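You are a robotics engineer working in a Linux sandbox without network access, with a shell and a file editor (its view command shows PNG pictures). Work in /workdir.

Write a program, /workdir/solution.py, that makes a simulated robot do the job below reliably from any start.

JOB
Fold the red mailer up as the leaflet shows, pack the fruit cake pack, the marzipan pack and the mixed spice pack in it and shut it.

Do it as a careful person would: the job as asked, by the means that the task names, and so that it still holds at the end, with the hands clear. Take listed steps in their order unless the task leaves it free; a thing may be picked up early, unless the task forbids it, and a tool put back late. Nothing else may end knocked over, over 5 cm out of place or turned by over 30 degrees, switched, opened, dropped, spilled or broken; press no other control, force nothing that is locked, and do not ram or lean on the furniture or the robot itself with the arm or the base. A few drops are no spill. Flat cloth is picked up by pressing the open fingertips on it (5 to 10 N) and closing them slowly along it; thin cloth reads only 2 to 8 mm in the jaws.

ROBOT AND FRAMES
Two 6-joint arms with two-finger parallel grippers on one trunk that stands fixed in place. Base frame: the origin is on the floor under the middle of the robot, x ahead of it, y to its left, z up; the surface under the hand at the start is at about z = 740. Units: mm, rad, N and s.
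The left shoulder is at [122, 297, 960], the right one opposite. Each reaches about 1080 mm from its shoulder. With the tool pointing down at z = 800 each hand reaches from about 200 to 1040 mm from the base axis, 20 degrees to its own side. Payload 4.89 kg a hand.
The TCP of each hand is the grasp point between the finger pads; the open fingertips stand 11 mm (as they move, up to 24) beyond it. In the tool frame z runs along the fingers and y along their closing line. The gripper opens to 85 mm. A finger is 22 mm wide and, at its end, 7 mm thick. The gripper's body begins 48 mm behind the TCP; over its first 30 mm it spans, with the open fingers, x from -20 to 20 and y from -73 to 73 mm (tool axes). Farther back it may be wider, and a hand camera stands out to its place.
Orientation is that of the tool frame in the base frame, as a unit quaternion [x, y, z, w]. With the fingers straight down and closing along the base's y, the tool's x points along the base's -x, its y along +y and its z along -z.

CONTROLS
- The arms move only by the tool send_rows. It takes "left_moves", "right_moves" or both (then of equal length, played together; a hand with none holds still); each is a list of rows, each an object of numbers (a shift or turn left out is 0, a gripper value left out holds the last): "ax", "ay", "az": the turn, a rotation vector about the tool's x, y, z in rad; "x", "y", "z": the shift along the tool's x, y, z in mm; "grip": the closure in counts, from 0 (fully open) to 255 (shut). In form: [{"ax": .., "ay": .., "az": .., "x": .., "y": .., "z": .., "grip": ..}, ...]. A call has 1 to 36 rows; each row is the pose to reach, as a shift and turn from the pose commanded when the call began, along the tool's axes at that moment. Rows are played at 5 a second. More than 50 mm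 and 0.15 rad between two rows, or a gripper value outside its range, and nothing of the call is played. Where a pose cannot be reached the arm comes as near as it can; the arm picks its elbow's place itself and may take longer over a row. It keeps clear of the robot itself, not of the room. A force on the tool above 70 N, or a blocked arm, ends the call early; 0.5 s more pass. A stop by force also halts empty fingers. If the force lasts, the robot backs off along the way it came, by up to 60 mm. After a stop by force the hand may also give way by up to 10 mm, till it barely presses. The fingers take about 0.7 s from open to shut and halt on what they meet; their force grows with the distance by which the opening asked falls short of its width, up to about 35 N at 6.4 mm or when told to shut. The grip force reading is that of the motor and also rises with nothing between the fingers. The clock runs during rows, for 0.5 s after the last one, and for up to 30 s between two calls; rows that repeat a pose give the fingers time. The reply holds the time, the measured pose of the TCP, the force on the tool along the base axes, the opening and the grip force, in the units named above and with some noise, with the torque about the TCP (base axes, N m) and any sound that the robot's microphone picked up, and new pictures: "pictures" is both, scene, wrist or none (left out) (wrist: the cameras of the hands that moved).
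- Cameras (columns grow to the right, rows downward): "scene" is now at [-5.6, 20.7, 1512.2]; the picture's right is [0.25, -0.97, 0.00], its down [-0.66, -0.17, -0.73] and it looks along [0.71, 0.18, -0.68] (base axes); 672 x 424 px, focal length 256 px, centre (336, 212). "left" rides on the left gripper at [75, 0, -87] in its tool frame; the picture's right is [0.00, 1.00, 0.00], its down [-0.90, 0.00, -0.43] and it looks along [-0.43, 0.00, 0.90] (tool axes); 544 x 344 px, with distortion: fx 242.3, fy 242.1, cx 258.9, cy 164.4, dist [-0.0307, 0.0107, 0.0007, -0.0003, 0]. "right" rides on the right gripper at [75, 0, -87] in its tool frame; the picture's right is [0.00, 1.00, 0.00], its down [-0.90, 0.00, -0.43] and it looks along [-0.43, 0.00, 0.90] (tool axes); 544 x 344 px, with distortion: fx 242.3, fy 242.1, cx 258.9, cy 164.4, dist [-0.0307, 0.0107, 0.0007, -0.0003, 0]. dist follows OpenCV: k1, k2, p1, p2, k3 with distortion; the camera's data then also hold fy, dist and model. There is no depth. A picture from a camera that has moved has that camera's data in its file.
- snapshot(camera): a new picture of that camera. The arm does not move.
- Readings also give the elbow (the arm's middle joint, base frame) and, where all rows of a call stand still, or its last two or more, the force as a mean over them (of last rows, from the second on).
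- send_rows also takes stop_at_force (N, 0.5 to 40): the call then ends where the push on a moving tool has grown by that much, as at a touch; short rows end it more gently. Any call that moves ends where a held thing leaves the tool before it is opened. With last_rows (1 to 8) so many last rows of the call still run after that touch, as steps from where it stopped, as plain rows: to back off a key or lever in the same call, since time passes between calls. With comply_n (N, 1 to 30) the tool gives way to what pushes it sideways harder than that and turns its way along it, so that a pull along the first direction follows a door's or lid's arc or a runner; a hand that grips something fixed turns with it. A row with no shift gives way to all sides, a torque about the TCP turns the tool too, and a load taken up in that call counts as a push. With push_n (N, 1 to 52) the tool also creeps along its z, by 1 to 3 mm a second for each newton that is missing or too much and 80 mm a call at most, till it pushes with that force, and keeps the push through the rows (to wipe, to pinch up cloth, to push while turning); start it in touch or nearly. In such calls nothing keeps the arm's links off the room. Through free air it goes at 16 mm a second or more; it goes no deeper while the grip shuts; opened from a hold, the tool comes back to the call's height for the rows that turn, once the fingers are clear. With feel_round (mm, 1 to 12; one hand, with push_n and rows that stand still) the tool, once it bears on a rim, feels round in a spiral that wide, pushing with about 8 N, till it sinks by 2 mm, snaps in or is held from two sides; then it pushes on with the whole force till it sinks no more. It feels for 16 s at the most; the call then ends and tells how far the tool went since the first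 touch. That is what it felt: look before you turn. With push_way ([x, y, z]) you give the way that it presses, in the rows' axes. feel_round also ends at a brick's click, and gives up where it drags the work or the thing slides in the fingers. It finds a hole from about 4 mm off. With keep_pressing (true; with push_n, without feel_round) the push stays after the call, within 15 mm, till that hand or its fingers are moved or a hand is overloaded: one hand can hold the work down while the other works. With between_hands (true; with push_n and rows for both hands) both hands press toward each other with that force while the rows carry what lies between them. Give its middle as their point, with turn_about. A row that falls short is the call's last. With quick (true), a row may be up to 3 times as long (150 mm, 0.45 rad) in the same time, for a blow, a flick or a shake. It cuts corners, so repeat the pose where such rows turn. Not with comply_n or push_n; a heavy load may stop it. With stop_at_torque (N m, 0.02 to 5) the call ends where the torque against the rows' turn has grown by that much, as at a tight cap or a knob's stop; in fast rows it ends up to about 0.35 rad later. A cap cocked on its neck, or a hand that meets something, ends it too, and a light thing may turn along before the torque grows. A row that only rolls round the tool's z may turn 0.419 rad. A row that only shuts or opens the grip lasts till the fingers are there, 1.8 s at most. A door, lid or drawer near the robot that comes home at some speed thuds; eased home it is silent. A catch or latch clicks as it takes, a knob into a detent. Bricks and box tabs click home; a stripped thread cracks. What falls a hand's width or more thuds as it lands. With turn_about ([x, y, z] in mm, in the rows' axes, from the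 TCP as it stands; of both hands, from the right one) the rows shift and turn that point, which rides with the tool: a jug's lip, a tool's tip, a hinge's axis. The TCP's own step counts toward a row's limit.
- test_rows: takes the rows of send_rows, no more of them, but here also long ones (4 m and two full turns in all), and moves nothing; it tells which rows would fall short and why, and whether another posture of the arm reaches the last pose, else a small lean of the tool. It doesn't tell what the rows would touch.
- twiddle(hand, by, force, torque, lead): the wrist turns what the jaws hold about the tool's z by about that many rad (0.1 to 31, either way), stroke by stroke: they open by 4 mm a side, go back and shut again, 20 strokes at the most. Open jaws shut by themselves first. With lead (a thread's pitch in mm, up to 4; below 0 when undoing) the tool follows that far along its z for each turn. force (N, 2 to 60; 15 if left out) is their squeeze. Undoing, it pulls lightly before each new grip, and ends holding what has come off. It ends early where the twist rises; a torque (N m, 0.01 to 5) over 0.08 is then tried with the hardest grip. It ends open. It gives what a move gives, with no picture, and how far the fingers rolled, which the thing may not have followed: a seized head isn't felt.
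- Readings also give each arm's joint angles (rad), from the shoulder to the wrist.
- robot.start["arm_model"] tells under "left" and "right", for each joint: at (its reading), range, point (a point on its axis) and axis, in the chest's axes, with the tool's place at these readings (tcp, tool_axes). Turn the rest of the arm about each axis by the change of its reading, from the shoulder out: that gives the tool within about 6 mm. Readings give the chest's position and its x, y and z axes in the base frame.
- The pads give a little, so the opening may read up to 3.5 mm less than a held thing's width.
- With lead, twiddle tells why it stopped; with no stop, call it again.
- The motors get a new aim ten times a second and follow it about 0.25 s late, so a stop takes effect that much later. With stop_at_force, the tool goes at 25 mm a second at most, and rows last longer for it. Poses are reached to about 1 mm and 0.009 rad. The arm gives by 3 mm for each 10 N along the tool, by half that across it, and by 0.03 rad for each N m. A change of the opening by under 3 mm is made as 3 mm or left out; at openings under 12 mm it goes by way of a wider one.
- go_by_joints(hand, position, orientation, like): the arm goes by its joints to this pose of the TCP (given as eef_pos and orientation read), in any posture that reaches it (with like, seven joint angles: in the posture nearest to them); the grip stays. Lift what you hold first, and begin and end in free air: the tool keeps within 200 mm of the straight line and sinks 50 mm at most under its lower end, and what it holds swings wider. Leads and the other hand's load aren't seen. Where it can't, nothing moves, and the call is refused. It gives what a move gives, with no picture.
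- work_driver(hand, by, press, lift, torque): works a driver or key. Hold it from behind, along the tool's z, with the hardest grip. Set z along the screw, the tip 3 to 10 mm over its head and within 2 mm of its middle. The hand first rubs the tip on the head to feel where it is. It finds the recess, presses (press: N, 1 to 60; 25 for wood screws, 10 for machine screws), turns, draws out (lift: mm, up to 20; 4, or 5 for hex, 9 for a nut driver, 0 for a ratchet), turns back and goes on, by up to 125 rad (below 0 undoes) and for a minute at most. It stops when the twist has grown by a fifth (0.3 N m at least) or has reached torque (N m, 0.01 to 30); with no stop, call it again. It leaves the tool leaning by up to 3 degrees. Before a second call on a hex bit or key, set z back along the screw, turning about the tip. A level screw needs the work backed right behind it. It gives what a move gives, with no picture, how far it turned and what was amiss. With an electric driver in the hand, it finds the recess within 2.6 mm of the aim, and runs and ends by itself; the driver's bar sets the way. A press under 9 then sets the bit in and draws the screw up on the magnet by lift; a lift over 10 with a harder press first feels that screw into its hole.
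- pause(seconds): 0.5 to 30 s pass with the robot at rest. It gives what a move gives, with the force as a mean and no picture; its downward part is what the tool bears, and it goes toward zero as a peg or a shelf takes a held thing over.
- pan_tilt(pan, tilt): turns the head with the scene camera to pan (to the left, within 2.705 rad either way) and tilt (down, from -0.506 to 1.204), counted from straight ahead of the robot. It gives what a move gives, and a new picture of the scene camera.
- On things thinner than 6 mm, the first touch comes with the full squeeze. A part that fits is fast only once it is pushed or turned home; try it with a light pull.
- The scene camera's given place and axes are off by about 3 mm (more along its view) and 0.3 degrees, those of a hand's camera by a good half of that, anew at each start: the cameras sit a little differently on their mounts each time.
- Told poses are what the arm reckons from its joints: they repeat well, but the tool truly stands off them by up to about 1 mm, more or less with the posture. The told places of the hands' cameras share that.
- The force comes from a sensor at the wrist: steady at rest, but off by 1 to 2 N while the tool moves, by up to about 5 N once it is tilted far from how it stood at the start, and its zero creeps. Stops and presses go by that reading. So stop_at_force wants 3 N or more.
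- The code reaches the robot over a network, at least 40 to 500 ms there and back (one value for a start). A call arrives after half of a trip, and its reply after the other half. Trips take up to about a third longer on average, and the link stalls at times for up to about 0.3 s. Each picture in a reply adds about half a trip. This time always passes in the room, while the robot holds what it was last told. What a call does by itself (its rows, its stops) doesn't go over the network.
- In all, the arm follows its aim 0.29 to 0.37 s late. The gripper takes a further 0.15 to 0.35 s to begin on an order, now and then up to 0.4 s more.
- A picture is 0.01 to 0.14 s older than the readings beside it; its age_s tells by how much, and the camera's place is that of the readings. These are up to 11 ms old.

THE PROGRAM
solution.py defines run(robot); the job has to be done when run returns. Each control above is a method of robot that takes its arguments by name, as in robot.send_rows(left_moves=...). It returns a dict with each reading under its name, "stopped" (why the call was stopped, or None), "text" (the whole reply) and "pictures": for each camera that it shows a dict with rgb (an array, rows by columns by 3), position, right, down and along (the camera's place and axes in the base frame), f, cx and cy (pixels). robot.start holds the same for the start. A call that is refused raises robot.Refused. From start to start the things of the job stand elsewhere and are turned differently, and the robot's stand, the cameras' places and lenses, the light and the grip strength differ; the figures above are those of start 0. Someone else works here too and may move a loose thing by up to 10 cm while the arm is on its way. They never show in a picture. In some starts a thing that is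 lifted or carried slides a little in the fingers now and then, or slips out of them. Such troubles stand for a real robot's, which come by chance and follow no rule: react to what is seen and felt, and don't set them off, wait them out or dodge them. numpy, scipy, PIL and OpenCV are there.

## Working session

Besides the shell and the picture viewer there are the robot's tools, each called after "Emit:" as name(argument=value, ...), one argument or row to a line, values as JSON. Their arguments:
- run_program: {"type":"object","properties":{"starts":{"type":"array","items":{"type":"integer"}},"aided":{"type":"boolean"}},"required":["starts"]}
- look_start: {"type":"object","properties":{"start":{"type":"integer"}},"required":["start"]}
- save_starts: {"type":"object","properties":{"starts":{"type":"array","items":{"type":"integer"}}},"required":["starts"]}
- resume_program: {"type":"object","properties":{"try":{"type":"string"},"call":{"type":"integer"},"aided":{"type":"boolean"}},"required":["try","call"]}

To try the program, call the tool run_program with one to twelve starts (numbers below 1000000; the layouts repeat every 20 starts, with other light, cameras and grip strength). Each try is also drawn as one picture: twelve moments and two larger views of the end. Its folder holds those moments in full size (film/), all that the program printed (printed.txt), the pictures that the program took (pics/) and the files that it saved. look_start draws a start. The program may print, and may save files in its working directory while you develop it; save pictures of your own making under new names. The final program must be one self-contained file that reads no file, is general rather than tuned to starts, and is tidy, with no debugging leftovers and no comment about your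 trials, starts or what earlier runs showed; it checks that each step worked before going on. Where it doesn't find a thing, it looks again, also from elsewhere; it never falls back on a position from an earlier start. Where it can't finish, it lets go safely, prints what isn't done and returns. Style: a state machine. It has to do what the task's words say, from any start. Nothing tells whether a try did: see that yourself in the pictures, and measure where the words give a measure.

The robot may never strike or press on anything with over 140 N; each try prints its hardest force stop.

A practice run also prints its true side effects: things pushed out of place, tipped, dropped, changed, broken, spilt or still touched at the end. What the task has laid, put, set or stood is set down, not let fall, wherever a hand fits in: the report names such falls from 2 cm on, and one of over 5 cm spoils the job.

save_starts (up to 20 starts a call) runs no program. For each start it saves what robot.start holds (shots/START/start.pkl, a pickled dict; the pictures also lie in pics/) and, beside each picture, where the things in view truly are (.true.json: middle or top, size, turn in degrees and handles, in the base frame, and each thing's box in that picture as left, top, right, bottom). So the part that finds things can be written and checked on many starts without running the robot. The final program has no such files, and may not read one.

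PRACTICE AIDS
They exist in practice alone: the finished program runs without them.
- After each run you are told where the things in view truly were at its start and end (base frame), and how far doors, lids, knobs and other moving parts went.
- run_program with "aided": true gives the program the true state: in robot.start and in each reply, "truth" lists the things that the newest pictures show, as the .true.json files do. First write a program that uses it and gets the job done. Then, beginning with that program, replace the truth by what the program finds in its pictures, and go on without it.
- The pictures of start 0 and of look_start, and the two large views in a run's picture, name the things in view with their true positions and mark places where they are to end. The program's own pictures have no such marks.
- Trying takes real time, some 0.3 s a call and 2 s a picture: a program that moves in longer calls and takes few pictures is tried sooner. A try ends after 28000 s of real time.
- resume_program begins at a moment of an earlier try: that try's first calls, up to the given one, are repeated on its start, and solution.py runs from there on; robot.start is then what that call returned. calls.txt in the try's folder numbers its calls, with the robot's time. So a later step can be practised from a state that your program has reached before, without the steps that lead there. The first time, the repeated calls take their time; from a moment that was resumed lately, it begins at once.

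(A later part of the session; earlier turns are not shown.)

```bash
cd /workdir; ls; ls runs | tail -30; wc -l src/*.py dev/*.py
```

```text
MUJOCO_LOG.TXT
__pycache__
dev
g1.txt
g2.txt
m.png
m_scene.png
pics
runs
shots
solution.py
src
src_old
start0
v1.png
v2.png
042_start9
043_start9
044_start9
045_start9
046_start9
047_start0
047_start19
047_start3
047_start8
048_start9
049_start0
049_start12
049_start14
049_start16
049_start3
049_start5
049_start7
049_start9
050_start1
050_start10
050_start11
050_start13
050_start15
050_start17
050_start18
050_start19
050_start2
050_start4
050_start6
050_start8
   290 src/a_rig.py
   109 src/b_model.py
   285 src/c_see.py
   102 src/d_cell.py
   245 src/e_fold.py
   166 src/f_pack.py
   122 src/g_lid.py
   332 src/h_job.py
    33 dev/aid.py
    82 dev/base.py
    21 dev/c1.py
   104 dev/dbg.py
    30 dev/dbg_old.py
    16 dev/e1.py
    10 dev/e10.py
    10 dev/e11.py
     7 dev/e12.py
    15 dev/e13.py
    15 dev/e14.py
    15 dev/e15.py
     9 dev/e16.py
    12 dev/e17.py
    15 dev/e18.py
     8 dev/e19.py
    17 dev/e2.py
    15 dev/e20.py
    18 dev/e21.py
    19 dev/e22.py
    22 dev/e23.py
     9 dev/e24.py
    22 dev/e25.py
     8 dev/e26.py
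    12 dev/e27.py
     7 dev/e28.py
    14 dev/e29.py
    11 dev/e3.py
    13 dev/e30.py
     8 dev/e31.py
    39 dev/e32.py
    18 dev/e4.py
    24 dev/e5.py
    23 dev/e6.py
    21 dev/e7.py
    23 dev/e8.py
    25 dev/e9.py
    73 dev/ghost.py
    25 dev/kin.py
     3 dev/loc.py
    16 dev/look.py
    11 dev/mont.py
   121 dev/old_lid.py
    12 dev/plans.py
    28 dev/rr.py
   220 dev/sim.py
    16 dev/st.py
     5 dev/sub.py
    15 dev/t0.py
    11 dev/t1.py
    11 dev/t2.py
     9 dev/t3.py
     5 dev/t4.py
     7 dev/t5.py
    11 dev/t6.py
     5 dev/t7.py
     6 dev/t8.py
    10 dev/t9.py
    16 dev/v1.py
     8 dev/v2.py
    37 dev/v3.py
    16 dev/v4.py
    10 dev/v5.py
    18 dev/v6.py
    24 dev/vis.py
    64 dev/w1.py
  3234 total
```

```bash
cd /workdir; cat src/a_rig.py src/b_model.py
```

```text
"""Folds the red mailer, packs the three packs in it and shuts it.

Card springs back, so each crease is folded well past its angle while the other hand holds the mailer down.
The mailer is found by fitting a model of its panels to the pictures, before and after every step.
"""
import re
from collections import Counter

import cv2
import numpy as np
from scipy.spatial.transform import Rotation

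HANDS = ("left", "right")
UP = np.array([0.0, 0.0, 1.0])
TABLE = 740.0
TIP = 23.5      # the shut fingertips stand this far beyond the TCP
FACE = 11.0     # half the width of a finger
BACK = 7.0      # thickness of a fingertip
SHUT, OPEN = 255.0, 0.0


class Setback(Exception):
    """A step went wrong and has to be begun again."""


class Trouble(Exception):
    """The job cannot be finished."""


def vec(*parts):
    return np.array(parts, float)


def unit(v):
    v = np.asarray(v, float)
    return v / np.linalg.norm(v)


def wrap(angle, period=360.0):
    return (angle + period / 2) % period - period / 2


def heading(angle):
    return vec(np.cos(np.radians(angle)), np.sin(np.radians(angle)), 0.0)


def bearing(v):
    return float(np.degrees(np.arctan2(v[1], v[0])))


def level(v):
    return unit([v[0], v[1], 0.0])


def turn(axis, angle):
    x, y, z = unit(axis)
    cross = np.array([[0.0, -z, y], [z, 0.0, -x], [-y, x, 0.0]])
    return np.eye(3) + np.sin(np.radians(angle)) * cross + (1.0 - np.cos(np.radians(angle))) * cross @ cross


def turn_between(first, second):
    return Rotation.from_matrix(first.T @ second).as_rotvec()


def tool(camera, lean=None, tilt=0.0):
    """Tool axes: fingers down with the camera towards `camera`, then tilted so that the wrist goes towards `lean`."""
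    x = level(camera)
    axes = np.column_stack([x, np.cross(-UP, x), -UP])
    return axes if lean is None else turn(np.cross(UP, lean), tilt) @ axes


def aiming(fingers, camera):
    """Tool axes with the fingers along one direction and the camera as near to another as can be."""
    x = unit(camera - fingers * (camera @ fingers))
    return np.column_stack([x, np.cross(fingers, x), fingers])


def other(hand):
    return "right" if hand == "left" else "left"


def side_of(hand):
    return 1.0 if hand == "right" else -1.0


def counts(width):
    return float(np.clip(255.0 * (1.0 - width / 85.0), OPEN, SHUT))


def draw_back(width):
    """How far the fingertips stand behind their shut place at this opening."""
    return 57.2 - np.sqrt(57.5 ** 2 - (width / 2 - 5.5) ** 2)


class Pose:
    """Where the shut fingertips are to be, the tool's axes and, if it is to change, the grip."""

    def __init__(self, tip, axes, grip=None):
        self.tip, self.axes, self.grip = np.array(tip, float), axes, grip

    @property
    def tcp(self):
        return self.tip - TIP * self.axes[:, 2]

    @property
    def wrist(self):
        return self.tip - 300 * self.axes[:, 2]

    def moved(self, shift):
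        return Pose(self.tip + shift, self.axes, self.grip)

    def backed(self, distance):
        return self.moved(-distance * self.axes[:, 2])

    def gripping(self, grip):
        return Pose(self.tip, self.axes, grip)

    def turned(self, point, axis, angle):
        rotation = turn(axis, angle)
        return Pose(point + rotation @ (self.tip - point), rotation @ self.axes, self.grip)

    def towards(self, goal, share):
        swing = Rotation.from_rotvec(turn_between(self.axes, goal.axes) * share).as_matrix()
        return Pose(self.tip + (goal.tip - self.tip) * share, self.axes @ swing, goal.grip)


class Arm:
    """Joint model of one arm, used to tell what it can reach."""

    def __init__(self, model, chest):
        joints = [i for i, (low, high) in enumerate(model["range"]) if high > low]
        self.zero = np.array(model["at"])[joints]
        self.limits = np.array(model["range"])[joints]
        self.points = np.array(model["point"])[joints] + chest
        self.spins = np.array([unit(model["axis"][i]) for i in joints])
        self.tcp = np.array(model["tcp"]) + chest
        self.axes = Rotation.from_matrix(np.array(model["tool_axes"]).T).as_matrix()
        self.foot = self.points[0] * vec(1, 1, 0)

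    def forward(self, angles):
        rotation, shift, points, spins = np.eye(3), np.zeros(3), [], []
        steps = Rotation.from_rotvec(self.spins * (angles - self.zero)[:, None]).as_matrix()
        for point, spin, step in zip(self.points, self.spins, steps):
            points.append(rotation @ point + shift)
            spins.append(rotation @ spin)
            shift = shift + rotation @ (point - step @ point)
            rotation = rotation @ step
        return rotation @ self.tcp + shift, rotation @ self.axes, np.array(points), np.array(spins)

    def solve(self, pose):
        """Joint angles for a pose, or None if there are none."""
        angles = self.zero.copy()
        limits = self.limits.copy()
        limits[-1] = (-9.0, 9.0)
        for _ in range(40):
            tcp, axes, points, spins = self.forward(angles)
            error = np.r_[pose.tcp - tcp, 300 * Rotation.from_matrix(pose.axes @ axes.T).as_rotvec()]
            if np.linalg.norm(error) < 0.3:
                angles[-1] = wrap(angles[-1], 2 * np.pi)
                return angles
            jacobian = np.vstack([np.cross(spins, tcp - points).T, 300 * spins.T])
            step = jacobian.T @ np.linalg.solve(jacobian @ jacobian.T + 25 * np.eye(6), error)
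            angles = np.clip(angles + step * min(1.0, 0.4 / np.abs(step).max()), *limits.T)
        return None

    def reaches(self, pose, bend=0.3):
        """Tells whether the arm takes this pose with its elbow still bent and its wrist clear of its own foot."""
        if not 330 < np.linalg.norm((pose.wrist - self.foot)[:2]) < 1050:
            return False
        angles = self.solve(pose)
        return angles is not None and angles[2] > bend and abs(angles[-1]) < self.limits[-1, 1] - 0.12

    def raised(self, pose, height):
        """The pose lifted to that height, and drawn towards the foot as far as the arm's length demands."""
        pose = pose.moved(UP * max(0.0, height - pose.tip[2]))
        options = (pose.moved(level(self.foot - pose.tip) * back) for back in range(0, 200, 25))
        return next((option for option in options if self.reaches(option, 0.25)), pose)


class Rig:
    """Moves the hands through poses given in the base frame."""

    def __init__(self, robot):
        self.robot = robot
        self.reply = robot.start
        chest = np.array(robot.start["chest position"], float)
        self.arm = {hand: Arm(robot.start["arm_model"][hand], chest) for hand in HANDS}
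        self.aim = {hand: self.measured(hand) for hand in HANDS}
        self.clicks = 0

    def measured(self, hand):
        axes = Rotation.from_quat(self.reply[hand + "_orientation"]).as_matrix()
        return Pose(np.array(self.reply[hand + "_eef_pos"]) + TIP * axes[:, 2], axes)

    def force(self, hand):
        return np.array(self.reply[hand + "_ft_force"], float)

    def width(self, hand):
        return float(self.reply[hand + "_gripper_width"])

    def trim(self, hand):
        """Corrects the record of the commanded pose of a hand that is at rest in free air."""
        aim, now = self.aim[hand], self.measured(hand)
        self.aim[hand] = Pose(now.tip if np.linalg.norm(now.tip - aim.tip) > 1.5 else aim.tip,
                              now.axes if np.linalg.norm(turn_between(aim.axes, now.axes)) > 0.007 else aim.axes)

    def _row(self, hand, pose):
        start = self.aim[hand]
        values = np.r_[start.axes.T @ (pose.tcp - start.tcp), turn_between(start.axes, pose.axes)]
        row = {name: float(value) for name, value in zip(("x", "y", "z", "ax", "ay", "az"), values)}
        if pose.grip is not None:
            row["grip"] = pose.grip
        return row

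    def _rows(self, paths, step, swing):
        rows = []
        now = {hand: self.aim[hand] for hand in paths}
        for index in range(max(len(path) for path in paths.values())):
            goal = {hand: path[min(index, len(path) - 1)] for hand, path in paths.items()}
            count = max(max(np.linalg.norm(goal[hand].tip - now[hand].tip) / step,
                            np.linalg.norm(turn_between(now[hand].axes, goal[hand].axes)) / swing)
                        for hand in paths)
            count = max(1, int(np.ceil(count - 1e-6)))
            rows += [{hand: now[hand].towards(goal[hand], k / count) for hand in paths} for k in range(1, count + 1)]
            now = goal
        return rows

    def play(self, paths, step=45.0, swing=0.14, dwell=0, pictures=None, loose=False, **options):
        """Plays a list of poses for each hand. Tells whether the end was reached without the touch that was asked for.

        With `loose`, card is expected to come and go between the fingers, and the move goes on after that.
        """
        rows = self._rows(paths, step, swing)
        rows += rows[-1:] * dwell
        slips = 0
        while rows:
            count = 1
            while count < min(36, len(rows)) and all(
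                    np.linalg.norm(turn_between(self.aim[hand].axes, rows[count][hand].axes)) < 2.8 for hand in paths):
                count += 1
            part, rows = rows[:count], rows[count:]
            call = {hand + "_moves": [self._row(hand, row[hand]) for row in part] for hand in paths}
            if pictures and not rows:
                call["pictures"] = pictures
            self.reply = self.robot.send_rows(**call, **options)
            text = self.reply["text"]
            self.clicks += text.count("click")
            if self.reply["stopped"]:
                self.aim = {hand: self.measured(hand) for hand in HANDS}
                slip = re.search(r"stopped in row (\d+).*held thing left", text)
                if slip and loose and slips < 8:
                    rows, slips = part[max(0, int(slip[1]) - 2):] + rows, slips + 1
                    continue
                if "stop_at_force" in options and not slip:
                    return False
                raise Setback(self.reply["stopped"])
            for hand in paths:
                last, now = part[-1][hand], self.measured(hand)
                self.aim[hand] = Pose(now.tip if "push_n" in options else last.tip, last.axes)
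                if f"{hand} hand out of reach" in text and np.linalg.norm(now.tip - self.aim[hand].tip) > 8:
                    self.aim[hand] = now
                    raise Setback(f"the {hand} hand fell short")
        return True

    def push(self, hand, way, force, *poses, **options):
        """Goes through the poses, or stands still, while pushing that way with that force."""
        way = (self.aim[hand].axes.T @ way).tolist()
        return self.move(hand, *(poses or [self.aim[hand]]), push_n=force, push_way=way, **options)

    def move(self, hand, *poses, **options):
        return self.play({hand: poses}, **options)

    def reach(self, hand, *poses, **options):
        """Goes through poses that end in free air."""
        self.move(hand, *poses, **options)
        self.trim(hand)

    def route(self, hand, goal, height):
        """Poses that lead to the goal at that height over the table, rolling the way that the wrist allows."""
        arm = self.arm[hand]
        first, last = (arm.raised(pose, TABLE + height) for pose in (self.aim[hand], goal))
        start, end = arm.solve(first), arm.solve(last)
        between = []
        if start is not None and end is not None and np.abs(end - start)[3:].max() > 1.0:
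            between = [Pose(first.towards(last, share).tip, arm.forward(start + (end - start) * share)[1])
                       for share in (0.25, 0.5, 0.75)]
        return [first.gripping(goal.grip), *between, last, goal]

    def wait(self, seconds):
        self.reply = self.robot.pause(seconds=seconds)


def mirrored(outline):
    return outline + [(-u, v) for u, v in outline[::-1]]


def blank_panels():
    """The flat mailer: for each panel its parent, a point on its crease, the crease's axis and its outline.

    u runs along the front wall to the right, v from the middle of the base towards the lid.
    """
    panels = {
        "base": (None, (0, 0), (1, 0), mirrored([(93.4, -58.9), (93.4, 58.9)])),
        "front wall": ("base", (0, -58.9), (-1, 0), mirrored([(90, -116.2), (90, -58.9)])),
        "back wall": ("base", (0, 58.9), (1, 0), mirrored([(90, 58.9), (90, 117)])),
        "lid": ("back wall", (0, 117), (1, 0), mirrored([(82, 117), (82, 231.6)])),
        "tuck flap": ("lid", (0, 231.6), (1, 0), mirrored([(76, 231.6), (76, 268), (71, 279), (60, 283.5)])),
    }
    right_half = {
        "front ear": ("front wall", [(90, -62), (143.5, -62), (143.5, -98.5), (119, -112), (90, -114.2)]),
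        "back ear": ("back wall", [(90, 62), (143.5, 62), (143.5, 99), (119, 112.5), (90, 115)]),
        "outer wall": ("base", [(93.4, -60), (151.5, -60), (151.5, 60), (93.4, 60)]),
        "wall top": ("outer wall", [(151.5, -56), (158.2, -56), (158.2, 56), (151.5, 56)]),
        "inner wall": ("wall top", [(158.2, -55.7), (212.7, -53), (212.7, 53), (158.2, 55.7)]),
        "lid wing": ("lid", [(82, 120), (94, 124), (108, 136), (120, 152), (129.5, 168), (129.5, 208), (82, 225)]),
    }
    for side, sign in (("right ", 1), ("left ", -1)):
        for name, (parent, outline) in right_half.items():
            panels[side + name] = (side + parent if parent in right_half else parent,
                                   (sign * outline[0][0], 0), (0, -sign), [(sign * u, v) for u, v in outline])
    return panels


PANELS = blank_panels()
CARD = 3.0
HALF_LENGTH, HALF_WIDTH, WALL_HEIGHT = 93.4, 58.9, 58.1


class Mailer:
    """The mailer's place on the table and how far each crease is folded, in degrees."""

    def __init__(self, centre, yaw, folds=None):
        self.centre, self.yaw = np.array(centre, float), yaw
        self.folds = dict.fromkeys(PANELS, 0.0) | (folds or {})
        self.axes = turn(UP, yaw)
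        self.frames = {"base": (self.axes, self.centre + UP * CARD / 2)}

    def placed(self, centre, yaw):
        return Mailer(centre, yaw, self.folds)

    def folded(self, folds):
        return Mailer(self.centre, self.yaw, self.folds | folds)

    def at(self, u, v, height=0.0):
        return self.centre + self.axes @ vec(u, v, height)

    def way(self, u, v):
        return self.axes @ unit([u, v, 0.0])

    def frame(self, name):
        """Rotation and shift that take a panel from the flat blank to its place."""
        if name not in self.frames:
            parent, point, axis, _ = PANELS[name]
            rotation, shift = self.frame(parent)
            point, fold = vec(*point, 0.0), turn([*axis, 0.0], self.folds[name])
            self.frames[name] = rotation @ fold, shift + rotation @ (point - fold @ point)
        return self.frames[name]

    def point(self, name, u, v):
        rotation, shift = self.frame(name)
        return shift + rotation @ vec(u, v, 0.0)

    def sheets(self):
        """Each panel's corners and its half thickness as a vector."""
        frames = [self.frame(name) for name in PANELS]
        return [(np.array(panel[3]) @ rotation[:, :2].T + shift, rotation[:, 2] * CARD / 2)
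                for panel, (rotation, shift) in zip(PANELS.values(), frames)]

    def corners(self):
        return [corners for corners, _ in self.sheets()]

    def local(self, point):
        return (self.axes.T @ (point - self.centre))[:2]

    def touching(self, name, u, v, axes, gap=0.0):
        """Pose in which the shut fingertips touch the outside of a panel at that point of the blank."""
        outside = -self.frame(name)[0][:, 2]
        reach = FACE * abs(axes[:, 0] @ outside) + BACK * abs(axes[:, 1] @ outside)
        return Pose(self.point(name, u, v) + outside * (CARD / 2 + reach + gap), axes)


CAKE, MARZIPAN, SPICE = "fruit cake pack", "marzipan pack", "mixed spice pack"
PACK_SIZES = {CAKE: (96.0, 44.0, 30.0), MARZIPAN: (72.0, 34.0, 18.0), SPICE: (56.0, 36.0, 20.0)}


class Pack:
    """A pack, with the middle of its underside and the bearing of its length."""

    def __init__(self, name, foot, yaw):
        self.name, self.foot, self.yaw = name, np.array(foot, float), yaw
        self.size = PACK_SIZES[name]
        self.radius = np.hypot(*self.size[:2]) / 2

    def sheets(self):
        """The corners of its top and its sides."""
        signs = np.array([(u, v, w) for w in (0, 1) for u, v in ((1, 1), (1, -1), (-1, -1), (-1, 1))])
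        corners = self.foot + (signs * self.size * vec(0.5, 0.5, 1.0)) @ turn(UP, self.yaw).T
        sides = [[i, (i + 1) % 4, (i + 1) % 4 + 4, i + 4] for i in range(4)]
        return [(corners[face], np.zeros(3)) for face in [[4, 5, 6, 7], *sides]]
```

```bash
cd /workdir; cat src/c_see.py src/d_cell.py
```

```text
CELL = 5.0
PLAN_ORIGIN = vec(100.0, -700.0)
PLAN = PLAN_ORIGIN + CELL * np.stack(np.meshgrid(np.arange(290), np.arange(390), indexing="ij"), axis=-1)


def ramp(values, low, high):
    return np.clip((values - low) / (high - low), 0.0, 1.0).astype(np.float32)


def sample(image, pixels):
    return cv2.remap(image, pixels.astype(np.float32), None, cv2.INTER_LINEAR)


def disc(radius):
    return cv2.getStructuringElement(cv2.MORPH_ELLIPSE, (2 * radius + 1, 2 * radius + 1))


def paint(canvas, polygons):
    for polygon in polygons:
        cv2.fillConvexPoly(canvas, np.round(polygon * 16).astype(np.int32), 1, cv2.LINE_8, 4)
    return canvas


def footprint(polygons):
    """The cells of the plan that lie under these polygons."""
    return paint(np.zeros(PLAN.shape[:2], np.uint8), [((p[:, :2] - PLAN_ORIGIN) / CELL)[:, ::-1] for p in polygons])


def room(cells):
    """For each cell of the plan, how far it is to the nearest one that is not among these."""
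    return cv2.distanceTransform(cells.astype(np.uint8), cv2.DIST_L2, 5) * CELL


def distance_to(point):
    return np.linalg.norm(PLAN - point[:2], axis=-1)


def lookup(plan, points):
    index = np.round((np.asarray(points)[..., :2] - PLAN_ORIGIN) / CELL).astype(int)
    index = np.clip(index, 0, np.array(plan.shape) - 1)
    return plan[index[..., 0], index[..., 1]]


def blobs(cells, least, most=np.inf):
    """The connected patches of the plan with an area in that range, largest first."""
    count, labels, stats, _ = cv2.connectedComponentsWithStats(cells.astype(np.uint8), connectivity=4)
    areas = stats[:, cv2.CC_STAT_AREA] * CELL ** 2
    return [labels == i for i in sorted(range(1, count), key=lambda i: -areas[i]) if least <= areas[i] <= most]


class View:
    """A picture with its camera, sorted by colour. Colours are judged against the wood of the table."""

    def __init__(self, picture):
        self.position = np.array(picture["position"], float)
        self.axes = np.array([picture[name] for name in ("right", "down", "along")], float)
        self.focal = vec(picture["f"], picture.get("fy") or picture["f"])
        self.middle = vec(picture["cx"], picture["cy"])
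        self.radial = list(picture.get("dist", (0.0, 0.0)))[:2]
        image = cv2.GaussianBlur(np.asarray(picture["rgb"], np.float32), (0, 0), 0.6) + 4
        self.shape, light = image.shape[:2], image.max(axis=2)
        green, blue = np.log(image[..., 1] / image[..., 0]), np.log(image[..., 2] / image[..., 1])
        wood = (abs(green + 0.37) < 0.23) & (abs(blue + 0.66) < 0.33) & (light > 70)
        green -= np.median(green[wood]) if wood.sum() > 500 else -0.29
        blue -= np.median(blue[wood]) if wood.sum() > 500 else -0.43
        red = ramp(green, -0.22, -0.58)
        greenish, cool = ramp(green - 0.6 * blue, 0.06, 0.2), ramp(green + blue, 0.25, 0.45)
        spice, marzipan = greenish * cool, greenish * (1 - cool) * (1 - red)
        dark = light < 0.33 * np.percentile(light, 70)
        robot = (dark & (red < 0.5) & (spice < 0.5)) | (green + blue > 1.05)
        robot = cv2.dilate(cv2.morphologyEx(robot.astype(np.uint8), cv2.MORPH_OPEN, disc(2)), disc(2))
        pale = ramp(green + blue, 0.1, 0.32) * (1 - spice) * (1 - robot)
        fruit = ramp(green, -0.1, -0.25) * ramp(green - blue, -0.75, -0.55) * ~dark
        self.layers = {
            "robot": robot.astype(np.float32), "red": red, "pale": pale,
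            "wood": ((abs(green) < 0.2) & (abs(blue + 0.03) < 0.2) & (robot == 0)).astype(np.float32),
            CAKE: np.maximum(pale, cv2.morphologyEx(fruit, cv2.MORPH_OPEN, disc(2))), MARZIPAN: marzipan, SPICE: spice}
        for name in PACK_SIZES:
            solid = cv2.morphologyEx(self.layers[name], cv2.MORPH_OPEN, disc(1))
            self.layers[name] = cv2.morphologyEx(solid, cv2.MORPH_CLOSE, disc(3))

    def project(self, points):
        local = (points - self.position) @ self.axes.T
        flat = local[..., :2] / np.maximum(local[..., 2:], 20.0)
        square = np.minimum((flat ** 2).sum(axis=-1, keepdims=True), 2.0)
        return self.middle + self.focal * flat * (1 + self.radial[0] * square + self.radial[1] * square ** 2)

    def plan(self, layer, height):
        """A layer of the picture, laid out on the plan as if all of it were at that height."""
        points = np.dstack([PLAN, np.full(PLAN.shape[:2], height)])
        return sample(self.layers[layer], self.project(points)) > 0.5

    def faces(self, sheets):
        """The corners in the picture of those sides of the sheets that are turned to the camera."""
        lifts = np.array([normal * np.sign(normal @ (self.position - corners[0])) for corners, normal in sheets])
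        sizes = [len(corners) for corners, _ in sheets]
        return self.project(np.vstack([corners for corners, _ in sheets]) + np.repeat(lifts, sizes, axis=0))


class Outline:
    """Fits a thing made of flat sheets to the outline that its colour makes in some views.

    `sheets` gives, for a vector of values, each sheet's corners and its half thickness as a vector.
    """

    def __init__(self, views, layer, sheets, values, spread):
        self.views, self.layer, self.sheets = views, layer, sheets
        self.expected, self.values, self.spread = np.array(values, float), np.array(values, float), np.array(spread, float)
        self.gains = [view.layers[layer] - (1 - view.layers[layer]) * (1 - view.layers["robot"]) for view in views]
        parts = [corners for corners, _ in sheets(self.values)]
        self.breaks = np.cumsum([len(corners) for corners in parts])[:-1]
        marks = []
        for index, (corners, start) in enumerate(zip(parts, [0, *self.breaks])):
            for i, k in zip(range(len(corners)), np.roll(range(len(corners)), -1)):
                count = max(1, int(np.linalg.norm(corners[k] - corners[i]) / 6))
                marks += [(index, start + i, start + k, (n + 0.5) / count) for n in range(count)]
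        *ends, self.share = np.array(marks).T
        self.owner, self.first, self.second = np.array(ends, int)
        self.support = 0.0

    def _cover(self, view, pixels):
        return paint(np.zeros(view.shape, np.uint8), np.split(np.clip(pixels, -2000, 2000), self.breaks))

    def overlap(self, values):
        """The area, in mm squared, that shows the thing's colour where the thing would be, less that which does not."""
        sheets = self.sheets(values)
        total = 0.0
        for view, gain in zip(self.views, self.gains):
            cover = self._cover(view, view.faces(sheets))
            scale = min(2.5, np.linalg.norm(sheets[0][0][0] - view.position) / view.focal[0])
            total += cv2.mean(gain, cover)[0] * cv2.countNonZero(cover) * scale ** 2
        return total - 40 * np.sum(((values - self.expected) / self.spread) ** 2)

    def contrast(self):
        """How much more of the thing's colour there is inside the outline than round it, from 0 to 1."""
        sheets, shown, seen = self.sheets(self.values), np.zeros(2), np.zeros(2)
        for view in self.views:
            cover = self._cover(view, view.faces(sheets))
            for index, part in enumerate((cover, cv2.dilate(cover, disc(9)) - cv2.dilate(cover, disc(2)))):
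                colours = view.layers[self.layer][(part > 0) & (view.layers["robot"] == 0)]
                shown[index], seen[index] = shown[index] + colours.sum(), seen[index] + len(colours)
        return -np.diff(shown / np.maximum(seen, 60))[0]

    def choose(self, index, options):
        trials = np.tile(self.values, (len(options) + 1, 1))
        trials[1:, index] = options
        self.values = max(trials, key=self.overlap)

    def climb(self, steps):
        """Changes one value at a time, by these steps, for as long as the overlap grows."""
        best = self.overlap(self.values)
        for _ in range(12):
            before = best
            for step in np.vstack([np.diag(steps), -np.diag(steps)]):
                score = self.overlap(self.values + step) if step.any() else best
                if score > best:
                    best, self.values = score, self.values + step
            if best == before:
                break

    def _marks(self, pixels):
        return pixels[self.first] + (pixels[self.second] - pixels[self.first]) * self.share[:, None]

    def _edges(self, view, pixels, reach):
        """For the marks on the outline: which have an edge of the colour near them, its direction and its distance."""
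        marks, along = self._marks(pixels), pixels[self.second] - pixels[self.first]
        normals = along[:, ::-1] * (1, -1) / (np.linalg.norm(along, axis=1, keepdims=True) + 1e-9)
        middles = np.array([part.mean(axis=0) for part in np.split(pixels, self.breaks)])
        normals *= np.sign(((marks - middles[self.owner]) * normals).sum(axis=1, keepdims=True))
        beyond = marks[:, None] + normals[:, None] * vec(2.0, 4.0)[:, None]
        outer = ((sample(self._cover(view, pixels).astype(np.float32), beyond).max(axis=1) < 0.5)
                 & np.all((marks > 4) & (marks < np.array(view.shape[::-1]) - 5), axis=1))
        offsets = np.arange(-reach - 2, reach + 2.1, 0.5)
        line = marks[:, None] + normals[:, None] * offsets[:, None]
        colour, robot = (sample(view.layers[name], line) for name in (self.layer, "robot"))
        within, inside, outside, clear = colour[:, :-7], colour[:, 3:-4], colour[:, 4:-3], colour[:, 7:]
        edge = (within > 0.5) & (inside >= 0.5) & (outside < 0.5) & (clear < 0.5) & (robot[:, 7:] < 0.3)
        places = np.where(edge, offsets[3:-4] + 0.5 * (inside - 0.5) / np.maximum(inside - outside, 1e-6), np.inf)
        distance = places[np.arange(len(marks)), np.abs(places).argmin(axis=1)]
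        found = outer & np.isfinite(distance)
        return found, normals[found], distance[found], np.sum(outer & (robot.max(axis=1) < 0.3) | found)

    def refine(self, reaches=(10, 8, 6, 4, 3, 3)):
        """Draws the outline onto the edges.

        Each picture may shift a little, as its camera's place is not exact, and the colour may spread or shrink in it.
        """
        count = len(self.values)
        shifts = np.zeros((len(self.views), 3))
        for reach in reaches:
            versions = [self.sheets(self.values + step) for step in np.vstack([np.zeros(count), 0.2 * np.eye(count)])]
            doubt = np.r_[self.spread, np.tile((0.4, 0.4, 0.7), len(shifts))]
            matrix = np.diag(doubt ** -2.0)
            pull = np.r_[self.expected - self.values, -shifts.ravel()] / doubt ** 2
            close = wanted = 0
            for index, view in enumerate(self.views):
                pixels = [view.faces(sheets) + shifts[index, :2] for sheets in versions]
                found, normals, distance, visible = self._edges(view, pixels[0], reach)
                distance -= shifts[index, 2]
                slopes = np.zeros((len(distance), len(doubt)))
                for k, moved in enumerate(pixels[1:]):
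                    slopes[:, k] = (self._marks(moved - pixels[0])[found] * normals).sum(axis=1) / 0.2
                slopes[:, count + 3 * index:count + 3 * index + 3] = np.c_[normals, np.ones(len(normals))]
                weights = 1 / (1 + (3 * distance / reach) ** 2)
                matrix += slopes.T @ (slopes * weights[:, None])
                pull += slopes.T @ (weights * distance)
                close, wanted = close + np.sum(np.abs(distance) < 2), wanted + visible
            change = np.linalg.solve(matrix, pull)
            self.values, shifts = self.values + change[:count], shifts + change[count:].reshape(-1, 3)
            self.support = close / max(wanted, 0.1 * len(self.share))


def fit_mailer(views, guess, creases=(), doubtful=(), anywhere=False):
    """The mailer as the views show it, and the share of its outline that they bear out.

    The `creases` are measured near the guess, the `doubtful` ones over their whole range.
    """
    names = [*doubtful, *(name for name in creases if name not in doubtful)]

    def mailer(values):
        return guess.placed((*values[:2], guess.centre[2]), values[2]).folded(dict(zip(names, values[3:])))

    spread = [60, 60, 40] + [30 if name in doubtful else 10 for name in names]
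    outline = Outline(views, "red", lambda values: mailer(values).sheets(),
                      [*guess.centre[:2], guess.yaw, *(guess.folds[name] for name in names)], spread)
    for size in (32, 12) if anywhere else (12,):
        outline.climb([size, size, size / 2.5] + [0] * len(names))
    for index, name in list(enumerate(doubtful, 3)) * 2:
        outline.choose(index, np.arange(-50, 95, 10) if name == "lid" else np.arange(-10, 115, 10))
    outline.climb([5, 5, 2] + [6] * len(names))
    outline.refine()
    return mailer(outline.values), outline.support


def find_blank(views):
    """The flat mailer, wherever it lies, and the share of its outline that the views bear out."""
    patches = [patch for view in views for patch in blobs(view.plan("red", TABLE), 30000)]
    if not patches:
        return None, 0.0
    patch = max(patches, key=np.sum)
    middle = vec(*PLAN[patch].mean(axis=0), TABLE)
    trials = [Mailer(middle - 55 * heading(yaw + 90), yaw) for yaw in range(-180, 180, 6)]
    best = max(trials, key=lambda box: np.sum(footprint(box.corners()) & patch))
    return fit_mailer(views, best, anywhere=True)


def find_pack(views, name, area, height=TABLE):
    """The pack of that name, if the views show it standing on that part of the plan at that height."""
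    length, width, tall = PACK_SIZES[name]
    best, best_score = None, 0.0
    for view in views:
        cells = view.plan(name, height + tall / 2) & area
        for patch in blobs(cells, 0.4 * length * width, 3.2 * length * width)[:3]:
            outline = Outline(views, name, lambda values: Pack(name, (*values[:2], height), values[2]).sheets(),
                              [*PLAN[patch].mean(axis=0), 0.0], [30, 30, 1000])
            outline.choose(2, np.arange(-90, 90, 15))
            outline.climb([4, 4, 6])
            outline.refine((6, 5, 4, 4))
            score = min(outline.support - 0.4, outline.contrast() - 0.35)
            if score > best_score:
                best, best_score = Pack(name, (*outline.values[:2], height), outline.values[2]), score
    return best


class Table:
    """The table top on the plan: how far each cell is from its edge, and from what stands on it besides the job."""

    def __init__(self, views):
        bare = np.any([view.plan("wood", TABLE) for view in views], axis=0)
        bare = cv2.morphologyEx(bare.astype(np.uint8), cv2.MORPH_OPEN, disc(3))
        patches = blobs(bare, 30000)
        if not patches:
            raise Trouble("the table is not in sight")
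        hull = cv2.convexHull(PLAN[np.any(patches, axis=0)].astype(np.float32))[:, 0]
        self.inside = room(footprint([hull]))
        middle, (first, second), angle = cv2.minAreaRect(hull)
        self.back = heading(angle + 90 * (second < first))[:2]
        self.back *= np.sign(self.back @ middle)
        self.depth = (hull @ self.back).max()
        pale = np.any([view.plan("pale", TABLE) for view in views], axis=0) & (bare == 0) & (self.inside > 30)
        standing = blobs(cv2.morphologyEx(pale.astype(np.uint8), cv2.MORPH_CLOSE, disc(2)), 16000)
        shapes = [cv2.convexHull(PLAN[patch].astype(np.float32))[:, 0] for patch in standing]
        self.clear = room(footprint(shapes) == 0)


FRONT_FACING = -79.0    # the mailer's yaw at which both arms get at it alike
LID_TO_RIGHT = 165.0    # its yaw while the back wall is folded


def own_side(hand):
    return heading(FRONT_FACING) * side_of(hand)


def leaning(way, tilt):
    """Tool axes that lean out that way, with the camera on the upper side."""
    return tool(-way, way, tilt)


def arc(length, out, angle):
    return length * (out * np.cos(np.radians(angle)) + UP * np.sin(np.radians(angle)))


class Workplace:
    """What is known of the table and the things on it, and the looks that keep it up to date."""

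    def __init__(self, robot):
        self.rig = Rig(robot)
        self.table = self.box = self.spot = self.held = None
        self.packs = {}
        self.springy = []    # creases that have been bent and are not locked
        self.expected = {}   # creases that are being worked, with the angles at which they should come to rest

    def suits(self, hand, pose, bend=0.3):
        """Tells whether the arm reaches this pose, and keeps off the leaflet and the wall behind the table in it."""
        arm, table = self.rig.arm[hand], self.table
        if lookup(table.clear, pose.wrist) < 110 or not arm.reaches(pose, bend):
            return False
        return (arm.forward(arm.solve(pose))[2][:, :2] @ table.back).max() < table.depth - 140

    def lookout(self, hand, distance=200.0):
        """Pose from which the hand's camera has the whole mailer in view."""
        home = level(self.rig.arm[hand].foot - self.box.centre)
        for tilt in (60, 45, 30):
            for share in np.linspace(0.0, 1.0, 7):
                out = unit(own_side(hand) * (1 - share) + home * share)
                pose = Pose(self.box.centre + out * distance * tilt / 60 + UP * (140 + distance - tilt),
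                            leaning(out, tilt), OPEN)
                if self.suits(hand, pose, 0.5):
                    return pose
        return self.resting(hand)

    def resting(self, hand):
        return Pose(self.rig.arm[hand].foot + vec(430, 60 * side_of(hand), TABLE + 260), tool(vec(-1, 0, 0)))

    def make_way(self, hand):
        if np.linalg.norm(self.rig.aim[hand].tip - self.resting(hand).tip) > 20:
            self.rig.reach(hand, *self.rig.route(hand, self.resting(hand), 230))

    def views(self, reply=None):
        return [View(picture) for picture in (reply or self.rig.reply)["pictures"].values()]

    def look(self, poses, height=200.0, pictures="both"):
        """Takes each of these hands to its pose, and gives the views from there."""
        rig = self.rig
        rig.play({hand: rig.route(hand, pose, height) for hand, pose in poses.items()}, dwell=2, pictures=pictures)
        for hand in poses:
            rig.trim(hand)
        return self.views()

    def measure(self, views, anywhere=False):
        """Fits the mailer to the views. Tells whether they bear the fit out."""
        box, support = fit_mailer(views, self.box.folded(self.expected), self.springy, list(self.expected), anywhere)
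        if support < 0.7:
            return False
        self.box, self.springy, self.expected = box, list(dict.fromkeys([*self.springy, *self.expected])), {}
        return True

    def observe(self, hands=HANDS):
        """Measures the mailer's place and creases anew, from farther back if need be."""
        for distance in (200.0, 290.0):
            views = self.look({hand: self.lookout(hand, distance) for hand in hands})
            if self.measure(views) or self.measure(views, anywhere=True):
                return views
        raise Setback("the mailer is not made out")

    def spot_pack(self, name, views, near=None):
        """Looks for a pack on the table, near a point if one is given. Tells whether it is found."""
        area = (self.table.inside > 0) & (self.table.clear > 25)
        pack = find_pack(views, name, area if near is None else area & (distance_to(near) < 170))
        if pack is not None:
            self.packs[name] = pack
        return pack is not None

    def search(self, name):
        """Looks over the table for a pack, from one place after another."""
        self.packs.pop(name, None)
        for hand, x, y in (("left", 700, 600), ("right", 620, -120), ("left", 760, 250), ("left", 560, 100),
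                           ("left", 860, 500), ("right", 800, -200)):
            home = level(self.rig.arm[hand].foot - vec(x, y, 0))
            pose = Pose((x, y, TABLE + 280), tool(home, home, 10), OPEN)
            if self.suits(hand, pose):
                self.make_way(other(hand))
                if self.spot_pack(name, self.look({hand: pose}, 280)):
                    return
        raise Trouble(f"the {name} is nowhere to be seen")
```

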